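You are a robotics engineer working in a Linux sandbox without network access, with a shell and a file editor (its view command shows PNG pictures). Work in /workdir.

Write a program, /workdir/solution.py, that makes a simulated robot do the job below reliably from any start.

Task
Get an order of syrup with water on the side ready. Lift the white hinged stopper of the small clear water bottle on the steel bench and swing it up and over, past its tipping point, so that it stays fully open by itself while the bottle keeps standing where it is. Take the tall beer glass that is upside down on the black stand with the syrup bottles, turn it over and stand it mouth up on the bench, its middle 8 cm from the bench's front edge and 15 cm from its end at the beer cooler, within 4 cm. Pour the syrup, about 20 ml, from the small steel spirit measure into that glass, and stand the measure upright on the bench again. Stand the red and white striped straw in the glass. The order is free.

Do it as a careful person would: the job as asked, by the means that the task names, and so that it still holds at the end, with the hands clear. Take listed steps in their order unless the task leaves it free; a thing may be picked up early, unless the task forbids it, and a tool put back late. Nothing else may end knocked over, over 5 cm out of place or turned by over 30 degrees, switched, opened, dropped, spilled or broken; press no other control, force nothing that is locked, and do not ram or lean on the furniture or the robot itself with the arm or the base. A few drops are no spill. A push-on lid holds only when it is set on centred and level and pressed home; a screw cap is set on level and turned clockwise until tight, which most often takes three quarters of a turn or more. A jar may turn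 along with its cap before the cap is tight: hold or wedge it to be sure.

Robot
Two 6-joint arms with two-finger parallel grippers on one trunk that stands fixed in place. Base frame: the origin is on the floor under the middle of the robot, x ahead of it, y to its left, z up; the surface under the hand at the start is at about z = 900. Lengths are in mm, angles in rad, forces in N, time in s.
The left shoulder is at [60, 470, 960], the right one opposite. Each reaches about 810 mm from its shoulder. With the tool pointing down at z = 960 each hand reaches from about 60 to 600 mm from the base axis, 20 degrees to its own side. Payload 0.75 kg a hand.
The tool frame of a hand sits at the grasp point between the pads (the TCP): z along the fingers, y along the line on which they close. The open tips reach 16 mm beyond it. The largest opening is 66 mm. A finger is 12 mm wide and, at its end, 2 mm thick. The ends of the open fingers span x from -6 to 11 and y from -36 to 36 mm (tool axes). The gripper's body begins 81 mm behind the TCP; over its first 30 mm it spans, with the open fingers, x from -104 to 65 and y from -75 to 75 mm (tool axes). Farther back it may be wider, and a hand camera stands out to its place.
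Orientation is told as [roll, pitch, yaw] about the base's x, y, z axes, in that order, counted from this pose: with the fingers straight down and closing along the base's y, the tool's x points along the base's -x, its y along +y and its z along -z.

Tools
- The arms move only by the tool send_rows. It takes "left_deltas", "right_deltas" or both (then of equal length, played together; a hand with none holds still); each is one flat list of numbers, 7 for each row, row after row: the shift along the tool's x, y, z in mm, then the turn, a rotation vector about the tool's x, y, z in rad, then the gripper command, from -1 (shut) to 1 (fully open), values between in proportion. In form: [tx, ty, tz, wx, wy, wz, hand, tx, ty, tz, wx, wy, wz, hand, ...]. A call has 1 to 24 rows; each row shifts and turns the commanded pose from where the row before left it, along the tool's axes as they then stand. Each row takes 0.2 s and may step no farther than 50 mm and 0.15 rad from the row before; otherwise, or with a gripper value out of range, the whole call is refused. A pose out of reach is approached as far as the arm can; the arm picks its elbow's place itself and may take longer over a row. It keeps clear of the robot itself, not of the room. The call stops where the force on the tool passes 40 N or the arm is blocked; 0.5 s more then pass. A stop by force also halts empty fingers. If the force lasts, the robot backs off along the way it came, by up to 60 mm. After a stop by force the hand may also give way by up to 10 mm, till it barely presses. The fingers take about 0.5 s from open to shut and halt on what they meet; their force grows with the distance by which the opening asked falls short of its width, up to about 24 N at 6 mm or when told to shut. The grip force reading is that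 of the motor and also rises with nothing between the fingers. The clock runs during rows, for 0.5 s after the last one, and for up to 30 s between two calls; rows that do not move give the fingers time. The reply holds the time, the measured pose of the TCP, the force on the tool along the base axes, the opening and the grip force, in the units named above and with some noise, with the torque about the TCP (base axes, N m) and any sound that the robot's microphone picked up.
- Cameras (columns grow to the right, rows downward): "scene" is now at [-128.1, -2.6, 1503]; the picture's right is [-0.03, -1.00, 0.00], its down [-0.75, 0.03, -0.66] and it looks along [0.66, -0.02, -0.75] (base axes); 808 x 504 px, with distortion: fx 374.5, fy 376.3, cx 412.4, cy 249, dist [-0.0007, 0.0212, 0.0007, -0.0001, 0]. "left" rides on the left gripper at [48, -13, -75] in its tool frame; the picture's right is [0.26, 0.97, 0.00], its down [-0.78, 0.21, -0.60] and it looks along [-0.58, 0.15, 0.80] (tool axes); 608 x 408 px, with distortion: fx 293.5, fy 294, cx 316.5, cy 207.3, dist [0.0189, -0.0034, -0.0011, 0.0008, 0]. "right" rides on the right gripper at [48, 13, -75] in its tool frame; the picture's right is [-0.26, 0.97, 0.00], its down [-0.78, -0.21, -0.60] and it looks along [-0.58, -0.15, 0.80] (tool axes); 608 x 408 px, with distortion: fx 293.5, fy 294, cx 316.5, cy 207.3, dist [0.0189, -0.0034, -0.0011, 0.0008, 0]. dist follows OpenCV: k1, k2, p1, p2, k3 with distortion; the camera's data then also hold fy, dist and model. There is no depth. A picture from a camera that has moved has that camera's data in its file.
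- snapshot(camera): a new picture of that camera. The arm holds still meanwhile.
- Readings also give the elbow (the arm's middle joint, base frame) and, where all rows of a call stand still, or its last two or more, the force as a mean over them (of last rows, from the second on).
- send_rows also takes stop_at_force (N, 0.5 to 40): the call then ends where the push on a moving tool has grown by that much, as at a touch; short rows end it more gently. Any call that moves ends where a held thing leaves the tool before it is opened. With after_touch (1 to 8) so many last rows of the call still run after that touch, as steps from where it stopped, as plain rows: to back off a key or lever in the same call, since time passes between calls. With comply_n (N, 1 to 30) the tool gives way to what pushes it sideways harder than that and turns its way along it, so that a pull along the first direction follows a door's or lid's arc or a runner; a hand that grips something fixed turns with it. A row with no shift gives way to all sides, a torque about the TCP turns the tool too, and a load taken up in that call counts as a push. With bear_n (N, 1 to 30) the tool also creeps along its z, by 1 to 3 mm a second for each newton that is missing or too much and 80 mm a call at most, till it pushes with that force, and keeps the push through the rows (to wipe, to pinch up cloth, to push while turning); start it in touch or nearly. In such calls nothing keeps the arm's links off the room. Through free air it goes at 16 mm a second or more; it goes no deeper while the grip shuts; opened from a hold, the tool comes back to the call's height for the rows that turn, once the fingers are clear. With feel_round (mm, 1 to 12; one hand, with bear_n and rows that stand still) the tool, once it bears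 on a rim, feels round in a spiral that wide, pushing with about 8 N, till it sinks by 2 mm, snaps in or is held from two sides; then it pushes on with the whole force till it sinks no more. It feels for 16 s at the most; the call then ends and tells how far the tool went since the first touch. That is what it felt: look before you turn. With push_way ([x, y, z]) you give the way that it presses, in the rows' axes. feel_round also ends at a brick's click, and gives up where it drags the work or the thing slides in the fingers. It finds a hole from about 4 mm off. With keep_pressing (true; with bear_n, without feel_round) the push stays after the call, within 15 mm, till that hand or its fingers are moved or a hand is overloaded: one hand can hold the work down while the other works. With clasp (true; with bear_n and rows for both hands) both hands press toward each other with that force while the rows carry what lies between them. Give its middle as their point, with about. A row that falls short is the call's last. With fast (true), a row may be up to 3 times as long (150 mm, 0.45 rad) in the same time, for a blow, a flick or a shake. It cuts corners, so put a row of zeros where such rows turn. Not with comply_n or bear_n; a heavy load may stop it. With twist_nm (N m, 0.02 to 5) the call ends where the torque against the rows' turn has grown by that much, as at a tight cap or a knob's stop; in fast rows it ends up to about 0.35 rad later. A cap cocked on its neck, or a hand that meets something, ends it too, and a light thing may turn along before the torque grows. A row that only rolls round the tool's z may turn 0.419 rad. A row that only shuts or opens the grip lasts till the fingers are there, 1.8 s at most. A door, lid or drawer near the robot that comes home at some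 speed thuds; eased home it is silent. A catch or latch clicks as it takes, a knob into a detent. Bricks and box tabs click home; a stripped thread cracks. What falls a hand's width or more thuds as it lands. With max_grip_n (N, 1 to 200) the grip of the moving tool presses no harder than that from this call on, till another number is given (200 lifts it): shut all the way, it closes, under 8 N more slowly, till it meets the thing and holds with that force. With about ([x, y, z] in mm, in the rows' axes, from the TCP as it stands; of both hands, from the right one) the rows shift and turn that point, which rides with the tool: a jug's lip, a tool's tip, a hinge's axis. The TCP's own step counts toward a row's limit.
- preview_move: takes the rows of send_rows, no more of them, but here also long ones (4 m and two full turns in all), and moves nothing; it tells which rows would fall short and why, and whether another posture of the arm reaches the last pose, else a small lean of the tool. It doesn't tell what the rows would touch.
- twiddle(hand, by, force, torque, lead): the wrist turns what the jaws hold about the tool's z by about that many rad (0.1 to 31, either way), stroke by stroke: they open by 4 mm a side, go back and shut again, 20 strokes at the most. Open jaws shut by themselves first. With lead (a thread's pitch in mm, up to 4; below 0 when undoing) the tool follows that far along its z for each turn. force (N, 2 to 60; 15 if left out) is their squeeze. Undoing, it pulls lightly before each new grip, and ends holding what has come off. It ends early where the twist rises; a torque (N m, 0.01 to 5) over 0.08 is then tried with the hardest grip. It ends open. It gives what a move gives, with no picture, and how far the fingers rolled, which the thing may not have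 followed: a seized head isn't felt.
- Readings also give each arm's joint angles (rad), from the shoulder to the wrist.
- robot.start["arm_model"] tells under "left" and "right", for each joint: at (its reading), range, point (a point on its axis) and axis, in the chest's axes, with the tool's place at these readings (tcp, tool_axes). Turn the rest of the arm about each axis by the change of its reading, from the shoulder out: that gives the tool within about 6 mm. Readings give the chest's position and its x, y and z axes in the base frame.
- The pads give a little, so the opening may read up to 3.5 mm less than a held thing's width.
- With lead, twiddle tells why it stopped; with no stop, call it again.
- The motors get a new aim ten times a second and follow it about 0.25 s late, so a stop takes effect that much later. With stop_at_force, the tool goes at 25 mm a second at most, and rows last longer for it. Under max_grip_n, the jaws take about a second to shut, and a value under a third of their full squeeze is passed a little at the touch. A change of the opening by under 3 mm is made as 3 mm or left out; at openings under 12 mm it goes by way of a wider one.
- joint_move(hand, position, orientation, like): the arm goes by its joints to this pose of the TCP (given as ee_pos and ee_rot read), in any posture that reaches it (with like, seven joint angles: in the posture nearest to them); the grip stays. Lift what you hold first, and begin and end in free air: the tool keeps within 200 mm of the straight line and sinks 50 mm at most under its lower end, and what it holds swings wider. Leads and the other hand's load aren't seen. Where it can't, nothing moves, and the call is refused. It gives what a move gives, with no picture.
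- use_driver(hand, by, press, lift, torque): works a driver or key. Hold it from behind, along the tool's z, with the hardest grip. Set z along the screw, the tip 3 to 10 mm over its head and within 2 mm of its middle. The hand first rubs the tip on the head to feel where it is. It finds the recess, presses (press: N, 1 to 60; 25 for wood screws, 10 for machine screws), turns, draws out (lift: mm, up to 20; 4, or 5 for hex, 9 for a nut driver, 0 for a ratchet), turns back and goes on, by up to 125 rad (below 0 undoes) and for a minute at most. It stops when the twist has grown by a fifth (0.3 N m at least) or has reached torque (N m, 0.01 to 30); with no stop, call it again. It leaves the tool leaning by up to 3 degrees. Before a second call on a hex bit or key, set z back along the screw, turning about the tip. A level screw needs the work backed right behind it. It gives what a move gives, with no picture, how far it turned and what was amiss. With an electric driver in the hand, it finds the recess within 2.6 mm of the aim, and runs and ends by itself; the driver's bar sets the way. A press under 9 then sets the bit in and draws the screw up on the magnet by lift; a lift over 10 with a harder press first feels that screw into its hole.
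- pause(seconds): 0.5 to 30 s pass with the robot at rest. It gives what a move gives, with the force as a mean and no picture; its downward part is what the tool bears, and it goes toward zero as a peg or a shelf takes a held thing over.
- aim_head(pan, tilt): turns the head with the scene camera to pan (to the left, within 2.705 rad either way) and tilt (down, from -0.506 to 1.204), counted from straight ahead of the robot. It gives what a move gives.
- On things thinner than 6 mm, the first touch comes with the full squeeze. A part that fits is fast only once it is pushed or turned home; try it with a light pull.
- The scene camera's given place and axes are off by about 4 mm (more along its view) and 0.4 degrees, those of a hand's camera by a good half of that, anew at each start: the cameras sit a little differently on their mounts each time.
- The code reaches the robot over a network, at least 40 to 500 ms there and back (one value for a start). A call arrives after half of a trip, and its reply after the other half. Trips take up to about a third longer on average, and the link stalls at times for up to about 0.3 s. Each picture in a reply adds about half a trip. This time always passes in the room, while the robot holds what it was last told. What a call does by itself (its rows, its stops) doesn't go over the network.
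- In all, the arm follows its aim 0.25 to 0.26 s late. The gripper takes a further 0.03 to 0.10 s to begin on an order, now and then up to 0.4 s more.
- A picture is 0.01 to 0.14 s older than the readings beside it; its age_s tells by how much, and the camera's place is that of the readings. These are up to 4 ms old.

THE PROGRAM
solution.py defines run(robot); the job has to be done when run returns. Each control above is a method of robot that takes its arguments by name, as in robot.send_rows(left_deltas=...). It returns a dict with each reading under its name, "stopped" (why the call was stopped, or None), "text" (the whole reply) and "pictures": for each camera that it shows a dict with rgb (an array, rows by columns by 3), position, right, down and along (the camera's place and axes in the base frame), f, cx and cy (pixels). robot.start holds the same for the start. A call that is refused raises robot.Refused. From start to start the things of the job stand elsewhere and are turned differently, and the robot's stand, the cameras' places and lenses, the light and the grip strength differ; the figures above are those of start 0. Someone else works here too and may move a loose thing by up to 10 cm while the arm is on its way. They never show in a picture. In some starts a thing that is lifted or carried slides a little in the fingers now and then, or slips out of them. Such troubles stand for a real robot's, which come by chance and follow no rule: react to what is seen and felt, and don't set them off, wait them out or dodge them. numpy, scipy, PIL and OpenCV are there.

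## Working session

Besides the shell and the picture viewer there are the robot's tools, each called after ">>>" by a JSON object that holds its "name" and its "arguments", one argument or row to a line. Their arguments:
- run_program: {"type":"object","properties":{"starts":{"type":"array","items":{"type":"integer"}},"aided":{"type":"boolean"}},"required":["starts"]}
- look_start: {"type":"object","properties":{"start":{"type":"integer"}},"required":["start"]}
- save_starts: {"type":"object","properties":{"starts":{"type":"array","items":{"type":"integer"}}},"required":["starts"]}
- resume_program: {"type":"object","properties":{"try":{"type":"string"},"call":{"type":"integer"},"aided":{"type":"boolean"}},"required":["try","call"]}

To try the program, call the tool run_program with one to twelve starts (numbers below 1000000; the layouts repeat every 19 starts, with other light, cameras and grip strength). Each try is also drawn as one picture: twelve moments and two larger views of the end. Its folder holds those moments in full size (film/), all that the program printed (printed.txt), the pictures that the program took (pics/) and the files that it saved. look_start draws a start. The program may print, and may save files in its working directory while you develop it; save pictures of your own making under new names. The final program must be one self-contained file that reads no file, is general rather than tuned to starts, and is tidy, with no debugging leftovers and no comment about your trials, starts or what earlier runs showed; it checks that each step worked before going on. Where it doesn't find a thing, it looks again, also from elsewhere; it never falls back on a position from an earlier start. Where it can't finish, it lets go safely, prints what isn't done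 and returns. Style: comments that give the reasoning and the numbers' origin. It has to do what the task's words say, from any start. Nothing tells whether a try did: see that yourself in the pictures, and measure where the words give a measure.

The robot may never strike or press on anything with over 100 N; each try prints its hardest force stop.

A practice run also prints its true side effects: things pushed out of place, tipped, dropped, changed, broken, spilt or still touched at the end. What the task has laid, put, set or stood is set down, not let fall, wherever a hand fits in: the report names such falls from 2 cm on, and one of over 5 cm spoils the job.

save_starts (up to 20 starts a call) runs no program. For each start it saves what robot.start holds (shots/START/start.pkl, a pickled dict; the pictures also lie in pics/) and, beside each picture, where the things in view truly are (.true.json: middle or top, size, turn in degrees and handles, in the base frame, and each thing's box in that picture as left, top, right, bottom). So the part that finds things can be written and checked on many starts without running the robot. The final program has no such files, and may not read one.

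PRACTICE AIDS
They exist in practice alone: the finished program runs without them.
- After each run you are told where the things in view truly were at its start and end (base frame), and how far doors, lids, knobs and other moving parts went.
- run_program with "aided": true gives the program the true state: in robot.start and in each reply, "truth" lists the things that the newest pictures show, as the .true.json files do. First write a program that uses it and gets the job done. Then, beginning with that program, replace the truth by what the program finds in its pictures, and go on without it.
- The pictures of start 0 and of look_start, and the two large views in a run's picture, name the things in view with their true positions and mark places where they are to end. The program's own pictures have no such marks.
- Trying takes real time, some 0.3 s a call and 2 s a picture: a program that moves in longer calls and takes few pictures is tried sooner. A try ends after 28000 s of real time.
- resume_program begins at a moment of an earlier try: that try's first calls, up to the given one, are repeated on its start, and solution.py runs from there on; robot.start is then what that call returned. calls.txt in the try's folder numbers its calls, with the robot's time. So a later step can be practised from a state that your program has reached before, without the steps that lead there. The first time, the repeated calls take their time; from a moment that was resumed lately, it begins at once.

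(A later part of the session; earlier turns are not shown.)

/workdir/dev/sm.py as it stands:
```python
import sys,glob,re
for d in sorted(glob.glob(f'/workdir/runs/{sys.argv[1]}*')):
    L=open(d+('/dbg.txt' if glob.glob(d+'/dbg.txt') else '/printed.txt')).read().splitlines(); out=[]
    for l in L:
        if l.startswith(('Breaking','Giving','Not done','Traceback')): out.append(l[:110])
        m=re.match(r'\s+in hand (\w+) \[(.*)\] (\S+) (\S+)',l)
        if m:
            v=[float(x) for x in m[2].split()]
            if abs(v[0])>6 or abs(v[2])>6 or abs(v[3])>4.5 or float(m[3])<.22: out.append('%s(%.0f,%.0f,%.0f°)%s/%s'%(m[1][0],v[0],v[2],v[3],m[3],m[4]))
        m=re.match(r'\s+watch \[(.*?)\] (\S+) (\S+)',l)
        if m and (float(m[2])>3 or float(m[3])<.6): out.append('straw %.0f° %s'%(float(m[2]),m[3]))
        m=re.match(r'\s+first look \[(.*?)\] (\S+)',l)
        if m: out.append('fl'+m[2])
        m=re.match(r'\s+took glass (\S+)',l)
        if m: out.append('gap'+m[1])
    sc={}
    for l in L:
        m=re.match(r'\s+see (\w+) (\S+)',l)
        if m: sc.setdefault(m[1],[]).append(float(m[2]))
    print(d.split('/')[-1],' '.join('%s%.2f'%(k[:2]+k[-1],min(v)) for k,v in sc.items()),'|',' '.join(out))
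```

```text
truly, at the start (base frame, mm): swing stopper middle [548.0, -20.0, 1143.0], turned to 0.0 degrees (shut 0.0, open 125.0); tall beer glass middle [638.0, 451.0, 979.0], turned 75.0 degrees; steel work bench top [720.0, -460.0, 900.0], turned -90.0 degrees; spirit measure middle [592.0, 154.0, 944.0], turned -38.0 degrees; paper straw middle [420.0, -104.0, 903.0], turned 174.0 degrees; black steel stand middle [834.0, 620.0, 450.0], turned -90.0 degrees; faceted tumbler middle [496.0, 601.0, 1021.0], turned -80.0 degrees; water flow lever middle [535.0, 563.0, 1274.0], turned to 80.0 degrees (shut 0.0, open 90.0); chilled water tap handle middle [503.0, 598.0, 1339.0], turned to 0.0 degrees (shut 0.0, open 48.0); beer flow lever middle [535.0, 648.0, 1274.0], turned to 80.0 degrees (shut 0.0, open 90.0); paper towel middle [519.0, 638.0, 971.0], its own corners [[446.0, 775.0, 973.0], [446.0, 519.0, 947.0], [592.0, 512.0, 950.0], [592.0, 775.0, 974.0]], 96% lying open; drip tray grid middle [519.0, 651.0, 970.0], turned -90.0 degrees; beer tap handle middle [503.0, 683.0, 1345.0], turned to 0.0 degrees (shut 0.0, open 48.0); syrup bottle cap middle [716.0, 431.0, 1206.0], turned -48.0 degrees; bar spoon middle [635.0, -360.0, 904.0], turned -90.0 degrees; peach syrup bottle middle [716.0, 431.0, 1058.0], turned -48.0 degrees
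truly, at the end (base frame, mm): swing stopper middle [526.0, -18.0, 1088.0], turned to 125.0 degrees (shut 0.0, open 125.0); tall beer glass middle [441.0, 138.0, 979.0], turned 1.0 degrees; spirit measure middle [547.0, 203.0, 944.0], turned -53.0 degrees; paper straw middle [439.0, 129.0, 1010.0], turned -107.0 degrees; black steel stand middle [834.0, 620.0, 450.0], turned -90.0 degrees; small water bottle middle [553.0, -19.0, 1023.0], turned -91.0 degrees; syrup bottle cap middle [716.0, 431.0, 1206.0], turned -48.0 degrees; card reader cancel key middle [655.0, 206.0, 925.0], slid to -0.0 (shut 0.0, open 2.0); card reader zero key middle [657.0, 190.0, 925.0], slid to -0.0 (shut 0.0, open 2.0); card reader seven key middle [671.0, 208.0, 928.0], slid to -0.0 (shut 0.0, open 2.0); card reader enter key middle [659.0, 173.0, 925.0], slid to -0.0 (shut 0.0, open 2.0); card reader eight key middle [673.0, 192.0, 928.0], slid to -0.0 (shut 0.0, open 2.0); chilled water tap handle middle [503.0, 598.0, 1339.0], turned to 0.0 degrees (shut 0.0, open 48.0); peach syrup bottle middle [716.0, 431.0, 1058.0], turned -48.0 degrees; card reader four key middle [687.0, 211.0, 931.0], slid to -0.0 (shut 0.0, open 2.0); card reader nine key middle [676.0, 176.0, 928.0], slid to -0.0 (shut 0.0, open 2.0)
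truly, parts that move: swing stopper turns from 0 (shut) to 125 (open) degrees: 0 at the start, 0 to 125 on the way, 125 at the end; water flow lever turns from 0 (shut) to 90 (open) degrees: 80 at the start, 80 to 80 on the way, 80 at the end; chilled water tap handle turns from 0 (shut) to 48 (open) degrees: 0 at the start, 0 to 0 on the way, 0 at the end; beer flow lever turns from 0 (shut) to 90 (open) degrees: 80 at the start, 80 to 80 on the way, 80 at the end; beer tap handle turns from 0 (shut) to 48 (open) degrees: 0 at the start, 0 to 0 on the way, 0 at the end; card reader cancel key slides from 0 (shut) to 2 (open) mm: -0 at the start, -0 to -0 on the way, -0 at the end; card reader seven key slides from 0 (shut) to 2 (open) mm: -0 at the start, -0 to -0 on the way, -0 at the end; card reader four key slides from 0 (shut) to 2 (open) mm: -0 at the start, -0 to -0 on the way, -0 at the end
The order is ready.

start 134: the program ran to its end; ended at 416 s after 183 calls; force stops 0; side effects: none; picture: runs/025_start134/film.png
truly, at the start (base frame, mm): swing stopper middle [448.0, -20.0, 1143.0], turned to 0.0 degrees (shut 0.0, open 125.0); tall beer glass middle [538.0, 451.0, 979.0], turned 75.0 degrees; steel work bench top [620.0, -460.0, 900.0], turned -90.0 degrees; spirit measure middle [461.0, 195.0, 944.0], turned 128.0 degrees; paper straw middle [378.0, -102.0, 903.0], turned 169.0 degrees; black steel stand middle [733.0, 620.0, 450.0], turned -90.0 degrees; water flow lever middle [435.0, 563.0, 1274.0], turned to 80.0 degrees (shut 0.0, open 90.0); faceted tumbler middle [396.0, 601.0, 1021.0], turned -80.0 degrees; chilled water tap handle middle [403.0, 598.0, 1339.0], turned to 0.0 degrees (shut 0.0, open 48.0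); paper towel middle [419.0, 638.0, 971.0], its own corners [[346.0, 775.0, 973.0], [346.0, 519.0, 947.0], [492.0, 512.0, 950.0], [492.0, 775.0, 974.0]], 96% lying open; drip tray grid middle [419.0, 651.0, 970.0], turned -90.0 degrees; beer tap handle middle [403.0, 683.0, 1345.0], turned to 0.0 degrees (shut 0.0, open 48.0); syrup bottle cap middle [616.0, 431.0, 1206.0], turned -48.0 degrees; peach syrup bottle middle [616.0, 431.0, 1058.0], turned -48.0 degrees; bar spoon middle [535.0, -360.0, 904.0], turned -90.0 degrees; syrup bottle cap middle [701.0, 432.0, 1206.0], turned -28.0 degrees
truly, at the end (base frame, mm): swing stopper middle [422.0, -20.0, 1088.0], turned to 125.0 degrees (shut 0.0, open 125.0); tall beer glass middle [342.0, 138.0, 979.0], turned -5.0 degrees; spirit measure middle [461.0, 195.0, 944.0], turned 129.0 degrees; paper straw middle [333.0, 133.0, 1010.0], turned -148.0 degrees; black steel stand middle [733.0, 620.0, 450.0], turned -90.0 degrees; small water bottle middle [449.0, -21.0, 1023.0], turned -92.0 degrees; syrup bottle cap middle [616.0, 431.0, 1206.0], turned -48.0 degrees; card reader cancel key middle [555.0, 206.0, 925.0], slid to -0.0 (shut 0.0, open 2.0); card reader zero key middle [557.0, 190.0, 925.0], slid to -0.0 (shut 0.0, open 2.0); chilled water tap handle middle [403.0, 598.0, 1339.0], turned to 0.0 degrees (shut 0.0, open 48.0); card reader seven key middle [571.0, 208.0, 928.0], slid to -0.0 (shut 0.0, open 2.0); card reader enter key middle [559.0, 173.0, 925.0], slid to -0.0 (shut 0.0, open 2.0); card reader eight key middle [573.0, 192.0, 928.0], slid to -0.0 (shut 0.0, open 2.0); peach syrup bottle middle [616.0, 431.0, 1058.0], turned -48.0 degrees; faceted tumbler middle [396.0, 601.0, 1021.0], turned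 -80.0 degrees; card reader four key middle [587.0, 211.0, 931.0], slid to -0.0 (shut 0.0, open 2.0)
truly, parts that move: swing stopper turns from 0 (shut) to 125 (open) degrees: 0 at the start, 0 to 125 on the way, 125 at the end; water flow lever turns from 0 (shut) to 90 (open) degrees: 80 at the start, 80 to 80 on the way, 80 at the end; chilled water tap handle turns from 0 (shut) to 48 (open) degrees: 0 at the start, 0 to 0 on the way, 0 at the end; beer tap handle turns from 0 (shut) to 48 (open) degrees: 0 at the start, 0 to 0 on the way, 0 at the end; card reader zero key slides from 0 (shut) to 2 (open) mm: -0 at the start, -0 to -0 on the way, -0 at the end; card reader enter key slides from 0 (shut) to 2 (open) mm: -0 at the start, -0 to -0 on the way, -0 at the end; top drawer slides from 0 (shut) to 475 (open) mm: 0 at the start, 0 to 0 on the way, 0 at the end; card reader nine key slides from 0 (shut) to 2 (open) mm: -0 at the start, -0 to -0 on the way, -0 at the end
The order is ready.

start 135: the program ran to its end; ended at 444 s after 183 calls; force stops 0; side effects: none; picture: runs/025_start135/film.png
truly, at the start (base frame, mm): swing stopper middle [448.0, 30.0, 1143.0], turned to 0.0 degrees (shut 0.0, open 125.0); tall beer glass middle [538.0, 501.0, 979.0], turned 75.0 degrees; steel work bench top [620.0, -410.0, 900.0], turned -90.0 degrees; spirit measure middle [441.0, 231.0, 944.0], turned 62.0 degrees; paper straw middle [279.0, -98.0, 903.0], turned 102.0 degrees; black steel stand middle [733.0, 670.0, 450.0], turned -90.0 degrees; faceted tumbler middle [396.0, 651.0, 1021.0], turned -80.0 degrees; paper towel middle [419.0, 688.0, 971.0], its own corners [[346.0, 825.0, 973.0], [346.0, 569.0, 947.0],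 [492.0, 562.0, 950.0], [492.0, 825.0, 974.0]], 96% lying open; syrup bottle cap middle [616.0, 481.0, 1206.0], turned -48.0 degrees; drip tray grid middle [419.0, 701.0, 970.0], turned -90.0 degrees; peach syrup bottle middle [616.0, 481.0, 1058.0], turned -48.0 degrees; bar spoon middle [535.0, -310.0, 904.0], turned -90.0 degrees; syrup bottle cap middle [701.0, 482.0, 1206.0], turned -28.0 degrees; card reader cancel key middle [555.0, 256.0, 925.0], slid to -0.0 (shut 0.0, open 2.0); card reader seven key middle [571.0, 258.0, 928.0], slid to -0.0 (shut 0.0, open 2.0); card reader zero key middle [557.0, 240.0, 925.0], slid to -0.0 (shut 0.0, open 2.0)
truly, at the end (base frame, mm): swing stopper middle [423.0, 29.0, 1089.0], turned to 122.6 degrees (shut 0.0, open 125.0); tall beer glass middle [336.0, 183.0, 979.0], turned -5.0 degrees; spirit measure middle [442.0, 231.0, 944.0], turned 65.0 degrees; paper straw middle [331.0, 175.0, 1009.0], turned -135.0 degrees; black steel stand middle [733.0, 670.0, 450.0], turned -90.0 degrees; small water bottle middle [450.0, 29.0, 1023.0], turned -91.0 degrees; syrup bottle cap middle [616.0, 481.0, 1206.0], turned -48.0 degrees; card reader cancel key middle [555.0, 256.0, 925.0], slid to -0.0 (shut 0.0, open 2.0); card reader zero key middle [557.0, 240.0, 925.0], slid to -0.0 (shut 0.0, open 2.0); card reader seven key middle [571.0, 258.0, 928.0], slid to -0.0 (shut 0.0, open 2.0); card reader enter key middle [559.0, 223.0, 925.0], slid to -0.0 (shut 0.0, open 2.0); card reader eight key middle [573.0, 242.0, 928.0], slid to -0.0 (shut 0.0, open 2.0); chilled water tap handle middle [403.0, 648.0, 1339.0], turned to 0.0 degrees (shut 0.0, open 48.0); card reader four key middle [587.0, 261.0, 931.0], slid to -0.0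 (shut 0.0, open 2.0); peach syrup bottle middle [616.0, 481.0, 1058.0], turned -48.0 degrees; card reader nine key middle [576.0, 226.0, 928.0], slid to -0.0 (shut 0.0, open 2.0)
truly, parts that move: swing stopper turns from 0 (shut) to 125 (open) degrees: 0 at the start, 0 to 125 on the way, 122.6 at the end; card reader cancel key slides from 0 (shut) to 2 (open) mm: -0 at the start, -0 to -0 on the way, -0 at the end; card reader seven key slides from 0 (shut) to 2 (open) mm: -0 at the start, -0 to -0 on the way, -0 at the end; card reader zero key slides from 0 (shut) to 2 (open) mm: -0 at the start, -0 to -0 on the way, -0 at the end; chilled water tap handle turns from 0 (shut) to 48 (open) degrees: 0 at the start, 0 to 0 on the way, 0 at the end; beer tap handle turns from 0 (shut) to 48 (open) degrees: 0 at the start, 0 to 0 on the way, 0 at the end; kitchen scale tare button slides from 0 (shut) to 2 (open) mm: -0 at the start, -0 to -0 on the way, -0 at the end; card reader enter key slides from 0 (shut) to 2 (open) mm: -0 at the start, -0 to -0 on the way, -0 at the end
The order is ready.

start 136: the program ran to its end; ended at 429 s after 180 calls; force stops 0; side effects: none; picture: runs/025_start136/film.png
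truly, at the start (base frame, mm): swing stopper middle [498.0, 30.0, 1143.0], turned to 0.0 degrees (shut 0.0, open 125.0); tall beer glass middle [588.0, 501.0, 979.0], turned 75.0 degrees; steel work bench top [670.0, -410.0, 900.0], turned -90.0 degrees; spirit measure middle [535.0, 261.0, 944.0], turned -91.0 degrees; paper straw middle [431.0, -44.0, 903.0], turned -7.0 degrees; black steel stand middle [784.0, 670.0, 450.0], turned -90.0 degrees; faceted tumbler middle [446.0, 651.0, 1021.0], turned -80.0 degrees; paper towel middle [469.0, 688.0, 971.0], its own corners [[396.0, 825.0, 973.0], [396.0, 569.0, 947.0], [542.0, 562.0, 950.0], [542.0, 825.0, 974.0]], 96% lying open; drip tray grid middle [469.0, 701.0, 970.0], turned -90.0 degrees; syrup bottle cap middle [666.0, 481.0, 1206.0], turned -48.0 degrees; peach syrup bottle middle [666.0, 481.0, 1058.0], turned -48.0 degrees; bar spoon middle [585.0, -310.0, 904.0], turned -90.0 degrees; braided beer hose middle [452.0, 562.0, 768.0]; card reader cancel key middle [605.0, 256.0, 925.0], slid to -0.0 (shut 0.0, open 2.0); card reader seven key middle [621.0, 258.0, 928.0], slid to -0.0 (shut 0.0, open 2.0); card reader zero key middle [607.0, 240.0, 925.0], slid to -0.0 (shut 0.0, open 2.0)
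truly, at the end (base frame, mm): swing stopper middle [475.0, 32.0, 1088.0], turned to 125.0 degrees (shut 0.0, open 125.0); tall beer glass middle [388.0, 186.0, 979.0], turned 0.0 degrees; spirit measure middle [532.0, 266.0, 944.0], turned -91.0 degrees; paper straw middle [382.0, 178.0, 1010.0], turned 44.0 degrees; black steel stand middle [784.0, 670.0, 450.0], turned -90.0 degrees; small water bottle middle [502.0, 31.0, 1023.0], turned -91.0 degrees; syrup bottle cap middle [666.0, 481.0, 1206.0], turned -48.0 degrees; card reader cancel key middle [605.0, 256.0, 925.0], slid to -0.0 (shut 0.0, open 2.0); card reader zero key middle [607.0, 240.0, 925.0], slid to -0.0 (shut 0.0, open 2.0); card reader seven key middle [621.0, 258.0, 928.0], slid to -0.0 (shut 0.0, open 2.0); card reader enter key middle [609.0, 223.0, 925.0], slid to -0.0 (shut 0.0, open 2.0); card reader eight key middle [623.0, 242.0, 928.0], slid to -0.0 (shut 0.0, open 2.0); chilled water tap handle middle [453.0, 648.0, 1339.0], turned to 0.0 degrees (shut 0.0, open 48.0); card reader four key middle [637.0, 261.0, 931.0], slid to -0.0 (shut 0.0, open 2.0); peach syrup bottle middle [666.0, 481.0, 1058.0], turned -48.0 degrees; card reader nine key middle [626.0, 226.0, 928.0], slid to -0.0 (shut 0.0, open 2.0)
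truly, parts that move: swing stopper turns from 0 (shut) to 125 (open) degrees: 0 at the start, 0 to 125 on the way, 125 at the end; card reader cancel key slides from 0 (shut) to 2 (open) mm: -0 at the start, -0 to -0 on the way, -0 at the end; card reader seven key slides from 0 (shut) to 2 (open) mm: -0 at the start, -0 to -0 on the way, -0 at the end; card reader zero key slides from 0 (shut) to 2 (open) mm: -0 at the start, -0 to -0 on the way, -0 at the end; water flow lever turns from 0 (shut) to 90 (open) degrees: 80 at the start, 80 to 80 on the way, 80 at the end; chilled water tap handle turns from 0 (shut) to 48 (open) degrees: 0 at the start, 0 to 0 on the way, 0 at the end; card reader enter key slides from 0 (shut) to 2 (open) mm: -0 at the start, -0 to -0 on the way, -0 at the end; card reader eight key slides from 0 (shut) to 2 (open) mm: -0 at the start, -0 to -0 on the way, -0 at the end
The order is ready.

start 137: the program ran to its end; ended at 452 s after 178 calls; force stops 0; side effects: none; picture: runs/025_start137/film.png
truly, at the start (base frame, mm): swing stopper middle [448.0, -20.0, 1143.0], turned to 0.0 degrees (shut 0.0, open 125.0); tall beer glass middle [538.0, 451.0, 979.0], turned 75.0 degrees; steel work bench top [620.0, -460.0, 900.0], turned -90.0 degrees; spirit measure middle [435.0, 143.0, 944.0], turned -109.0 degrees; paper straw middle [323.0, -140.0, 903.0], turned 12.0 degrees; black steel stand middle [733.0, 620.0, 450.0], turned -90.0 degrees; faceted tumbler middle [396.0, 601.0, 1021.0], turned -80.0 degrees; chilled water tap handle middle [403.0, 598.0, 1339.0], turned to 0.0 degrees (shut 0.0, open 48.0); paper towel middle [419.0, 638.0, 971.0], its own corners [[346.0, 775.0, 973.0],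 [346.0, 519.0, 947.0], [492.0, 512.0, 950.0], [492.0, 775.0, 974.0]], 96% lying open; drip tray grid middle [419.0, 651.0, 970.0], turned -90.0 degrees; beer tap handle middle [403.0, 683.0, 1345.0], turned to 0.0 degrees (shut 0.0, open 48.0); syrup bottle cap middle [616.0, 431.0, 1206.0], turned -48.0 degrees; peach syrup bottle middle [616.0, 431.0, 1058.0], turned -48.0 degrees; bar spoon middle [535.0, -360.0, 904.0], turned -90.0 degrees; syrup bottle cap middle [701.0, 432.0, 1206.0], turned -28.0 degrees; braided beer hose middle [402.0, 512.0, 768.0]
truly, at the end (base frame, mm): swing stopper middle [424.0, -21.0, 1088.0], turned to 125.0 degrees (shut 0.0, open 125.0); tall beer glass middle [339.0, 134.0, 979.0], turned -3.0 degrees; spirit measure middle [437.0, 143.0, 944.0], turned -114.0 degrees; paper straw middle [328.0, 129.0, 1010.0], turned 23.0 degrees; black steel stand middle [733.0, 620.0, 450.0], turned -90.0 degrees; small water bottle middle [450.0, -21.0, 1023.0], turned -90.0 degrees; syrup bottle cap middle [616.0, 431.0, 1206.0], turned -48.0 degrees; card reader cancel key middle [555.0, 206.0, 925.0], slid to -0.0 (shut 0.0, open 2.0); card reader zero key middle [557.0, 190.0, 925.0], slid to -0.0 (shut 0.0, open 2.0); card reader seven key middle [571.0, 208.0, 928.0], slid to -0.0 (shut 0.0, open 2.0); card reader enter key middle [559.0, 173.0, 925.0], slid to -0.0 (shut 0.0, open 2.0); chilled water tap handle middle [403.0, 598.0, 1339.0], turned to 0.0 degrees (shut 0.0, open 48.0); card reader eight key middle [573.0, 192.0, 928.0], slid to -0.0 (shut 0.0, open 2.0); card reader four key middle [587.0, 211.0, 931.0], slid to -0.0 (shut 0.0, open 2.0); peach syrup bottle middle [616.0, 431.0, 1058.0], turned -48.0 degrees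; faceted tumbler middle [396.0, 601.0, 1021.0], turned -80.0 degrees
truly, parts that move: swing stopper turns from 0 (shut) to 125 (open) degrees: 0 at the start, 0 to 125 on the way, 125 at the end; chilled water tap handle turns from 0 (shut) to 48 (open) degrees: 0 at the start, 0 to 0 on the way, 0 at the end; beer tap handle turns from 0 (shut) to 48 (open) degrees: 0 at the start, 0 to 0 on the way, 0 at the end; card reader cancel key slides from 0 (shut) to 2 (open) mm: -0 at the start, -0 to -0 on the way, -0 at the end; card reader zero key slides from 0 (shut) to 2 (open) mm: -0 at the start, -0 to -0 on the way, -0 at the end; card reader enter key slides from 0 (shut) to 2 (open) mm: -0 at the start, -0 to -0 on the way, -0 at the end; card reader seven key slides from 0 (shut) to 2 (open) mm: -0 at the start, -0 to -0 on the way, -0 at the end; card reader eight key slides from 0 (shut) to 2 (open) mm: -0 at the start, -0 to -0 on the way, -0 at the end
The order is ready.

start 138: the program ran to its end; ended at 519 s after 202 calls; force stops 0; side effects: none; picture: runs/025_start138/film.png
truly, at the start (base frame, mm): swing stopper middle [448.0, -20.0, 1143.0], turned to 0.0 degrees (shut 0.0, open 125.0); tall beer glass middle [538.0, 451.0, 979.0], turned 75.0 degrees; steel work bench top [620.0, -460.0, 900.0], turned -90.0 degrees; spirit measure middle [338.0, 64.0, 944.0], turned 94.0 degrees; paper straw middle [322.0, -163.0, 903.0], turned -11.0 degrees; black steel stand middle [733.0, 620.0, 450.0], turned -90.0 degrees; faceted tumbler middle [396.0, 601.0, 1021.0], turned -80.0 degrees; paper towel middle [419.0, 638.0, 971.0], its own corners [[346.0, 775.0, 973.0], [346.0, 519.0, 947.0], [492.0, 512.0,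 950.0], [492.0, 775.0, 974.0]], 96% lying open; drip tray grid middle [419.0, 651.0, 970.0], turned -90.0 degrees; syrup bottle cap middle [616.0, 431.0, 1206.0], turned -48.0 degrees; peach syrup bottle middle [616.0, 431.0, 1058.0], turned -48.0 degrees; bar spoon middle [535.0, -360.0, 904.0], turned -90.0 degrees; syrup bottle cap middle [701.0, 432.0, 1206.0], turned -28.0 degrees; braided beer hose middle [402.0, 512.0, 768.0]; tongs middle [625.0, -436.0, 915.0], turned -90.0 degrees; strawberry syrup bottle middle [701.0, 432.0, 1058.0], turned -28.0 degrees
truly, at the end (base frame, mm): swing stopper middle [423.0, -20.0, 1088.0], turned to 125.0 degrees (shut 0.0, open 125.0); tall beer glass middle [341.0, 139.0, 979.0], turned -2.0 degrees; spirit measure middle [448.0, 202.0, 944.0], turned 132.0 degrees; paper straw middle [330.0, 134.0, 1010.0], turned 38.0 degrees; black steel stand middle [733.0, 620.0, 450.0], turned -90.0 degrees; small water bottle middle [450.0, -21.0, 1023.0], turned -92.0 degrees; syrup bottle cap middle [616.0, 431.0, 1206.0], turned -48.0 degrees; card reader cancel key middle [555.0, 206.0, 925.0], slid to -0.0 (shut 0.0, open 2.0); card reader zero key middle [557.0, 190.0, 925.0], slid to -0.0 (shut 0.0, open 2.0); card reader seven key middle [571.0, 208.0, 928.0], slid to -0.0 (shut 0.0, open 2.0); card reader enter key middle [559.0, 173.0, 925.0], slid to -0.0 (shut 0.0, open 2.0); chilled water tap handle middle [403.0, 598.0, 1339.0], turned to 0.0 degrees (shut 0.0, open 48.0); card reader eight key middle [573.0, 192.0, 928.0], slid to -0.0 (shut 0.0, open 2.0); peach syrup bottle middle [616.0, 431.0, 1058.0], turned -48.0 degrees; card reader four key middle [587.0, 211.0, 931.0], slid to -0.0 (shut 0.0, open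 2.0); faceted tumbler middle [396.0, 601.0, 1021.0], turned -80.0 degrees
truly, parts that move: swing stopper turns from 0 (shut) to 125 (open) degrees: 0 at the start, 0 to 125 on the way, 125 at the end; water flow lever turns from 0 (shut) to 90 (open) degrees: 80 at the start, 80 to 80 on the way, 80 at the end; chilled water tap handle turns from 0 (shut) to 48 (open) degrees: 0 at the start, 0 to 0 on the way, 0 at the end; card reader cancel key slides from 0 (shut) to 2 (open) mm: -0 at the start, -0 to -0 on the way, -0 at the end; card reader zero key slides from 0 (shut) to 2 (open) mm: -0 at the start, -0 to -0 on the way, -0 at the end; card reader enter key slides from 0 (shut) to 2 (open) mm: -0 at the start, -0 to -0 on the way, -0 at the end; card reader seven key slides from 0 (shut) to 2 (open) mm: -0 at the start, -0 to -0 on the way, -0 at the end; top drawer slides from 0 (shut) to 475 (open) mm: 0 at the start, 0 to 0 on the way, 0 at the end
The order is ready.
```

```bash
cd /workdir/dev; python3 sm.py 025; wc -l parts/*.py
```

```text
025_start126 str0.60 mee0.51 stw0.93 gls0.36 | fl0.55 gap49.5 g(-8,4,1°)0.46/0.45
025_start127 str0.62 mee0.50 stw0.93 gls0.39 | fl0.55 gap49.4
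025_start128 str0.64 mee0.45 stw0.97 gls0.39 | fl0.55 gap48.8 m(10,3,10°)0.25/-0.12
025_start129 str0.67 mee0.52 stw0.94 gls0.39 | fl0.51 gap48.7 g(26,3,-2°)0.37/0.05
025_start130 str0.69 mee0.51 stw1.00 gls0.41 | fl0.54 gap48.8 g(-8,7,-1°)0.48/0.27
025_start131 str0.66 mee0.51 stw0.98 gls0.43 | fl0.58 gap49.7
025_start132 str0.62 mee0.47 stw0.98 gls0.40 | fl0.58 gap48.8 m(1,2,-8°)0.26/0.2 m(-1,-1,9°)0.21/0.19 m(0,-1,-0°)0.19/0.12
025_start134 str0.61 mee0.47 stw0.93 gls0.40 | fl0.58 gap49.3 m(-0,2,4°)0.2/0.16
025_start135 str0.68 mee0.48 stw0.99 gls0.38 | fl0.53 gap48.6 g(-10,6,-0°)0.47/0.29
025_start136 str0.65 mee0.48 stw0.93 gls0.41 | fl0.53 gap49.1 m(-0,2,-8°)0.32/0.07
025_start137 str0.64 mee0.38 stw0.99 gls0.35 | fl0.49 gap49.4 straw 8° 0.87
025_start138 str0.66 mee0.52 stw0.99 gls0.46 | fl0.61 gap49.4 m(3,-1,9°)0.3/-0.01
  142 parts/a_base.py
  323 parts/b_arm.py
  165 parts/c_calib.py
   23 parts/d_find.py
  180 parts/d_round.py
   69 parts/d_stopper.py
   91 parts/d_straw.py
  125 parts/e_room.py
   30 parts/e_room_eyes.py
  276 parts/f_job.py
   67 parts/g_stopper.py
   71 parts/h_glass.py
  120 parts/i_syrup.py
  112 parts/j_straw.py
   81 parts/k_run.py
 1875 total
```

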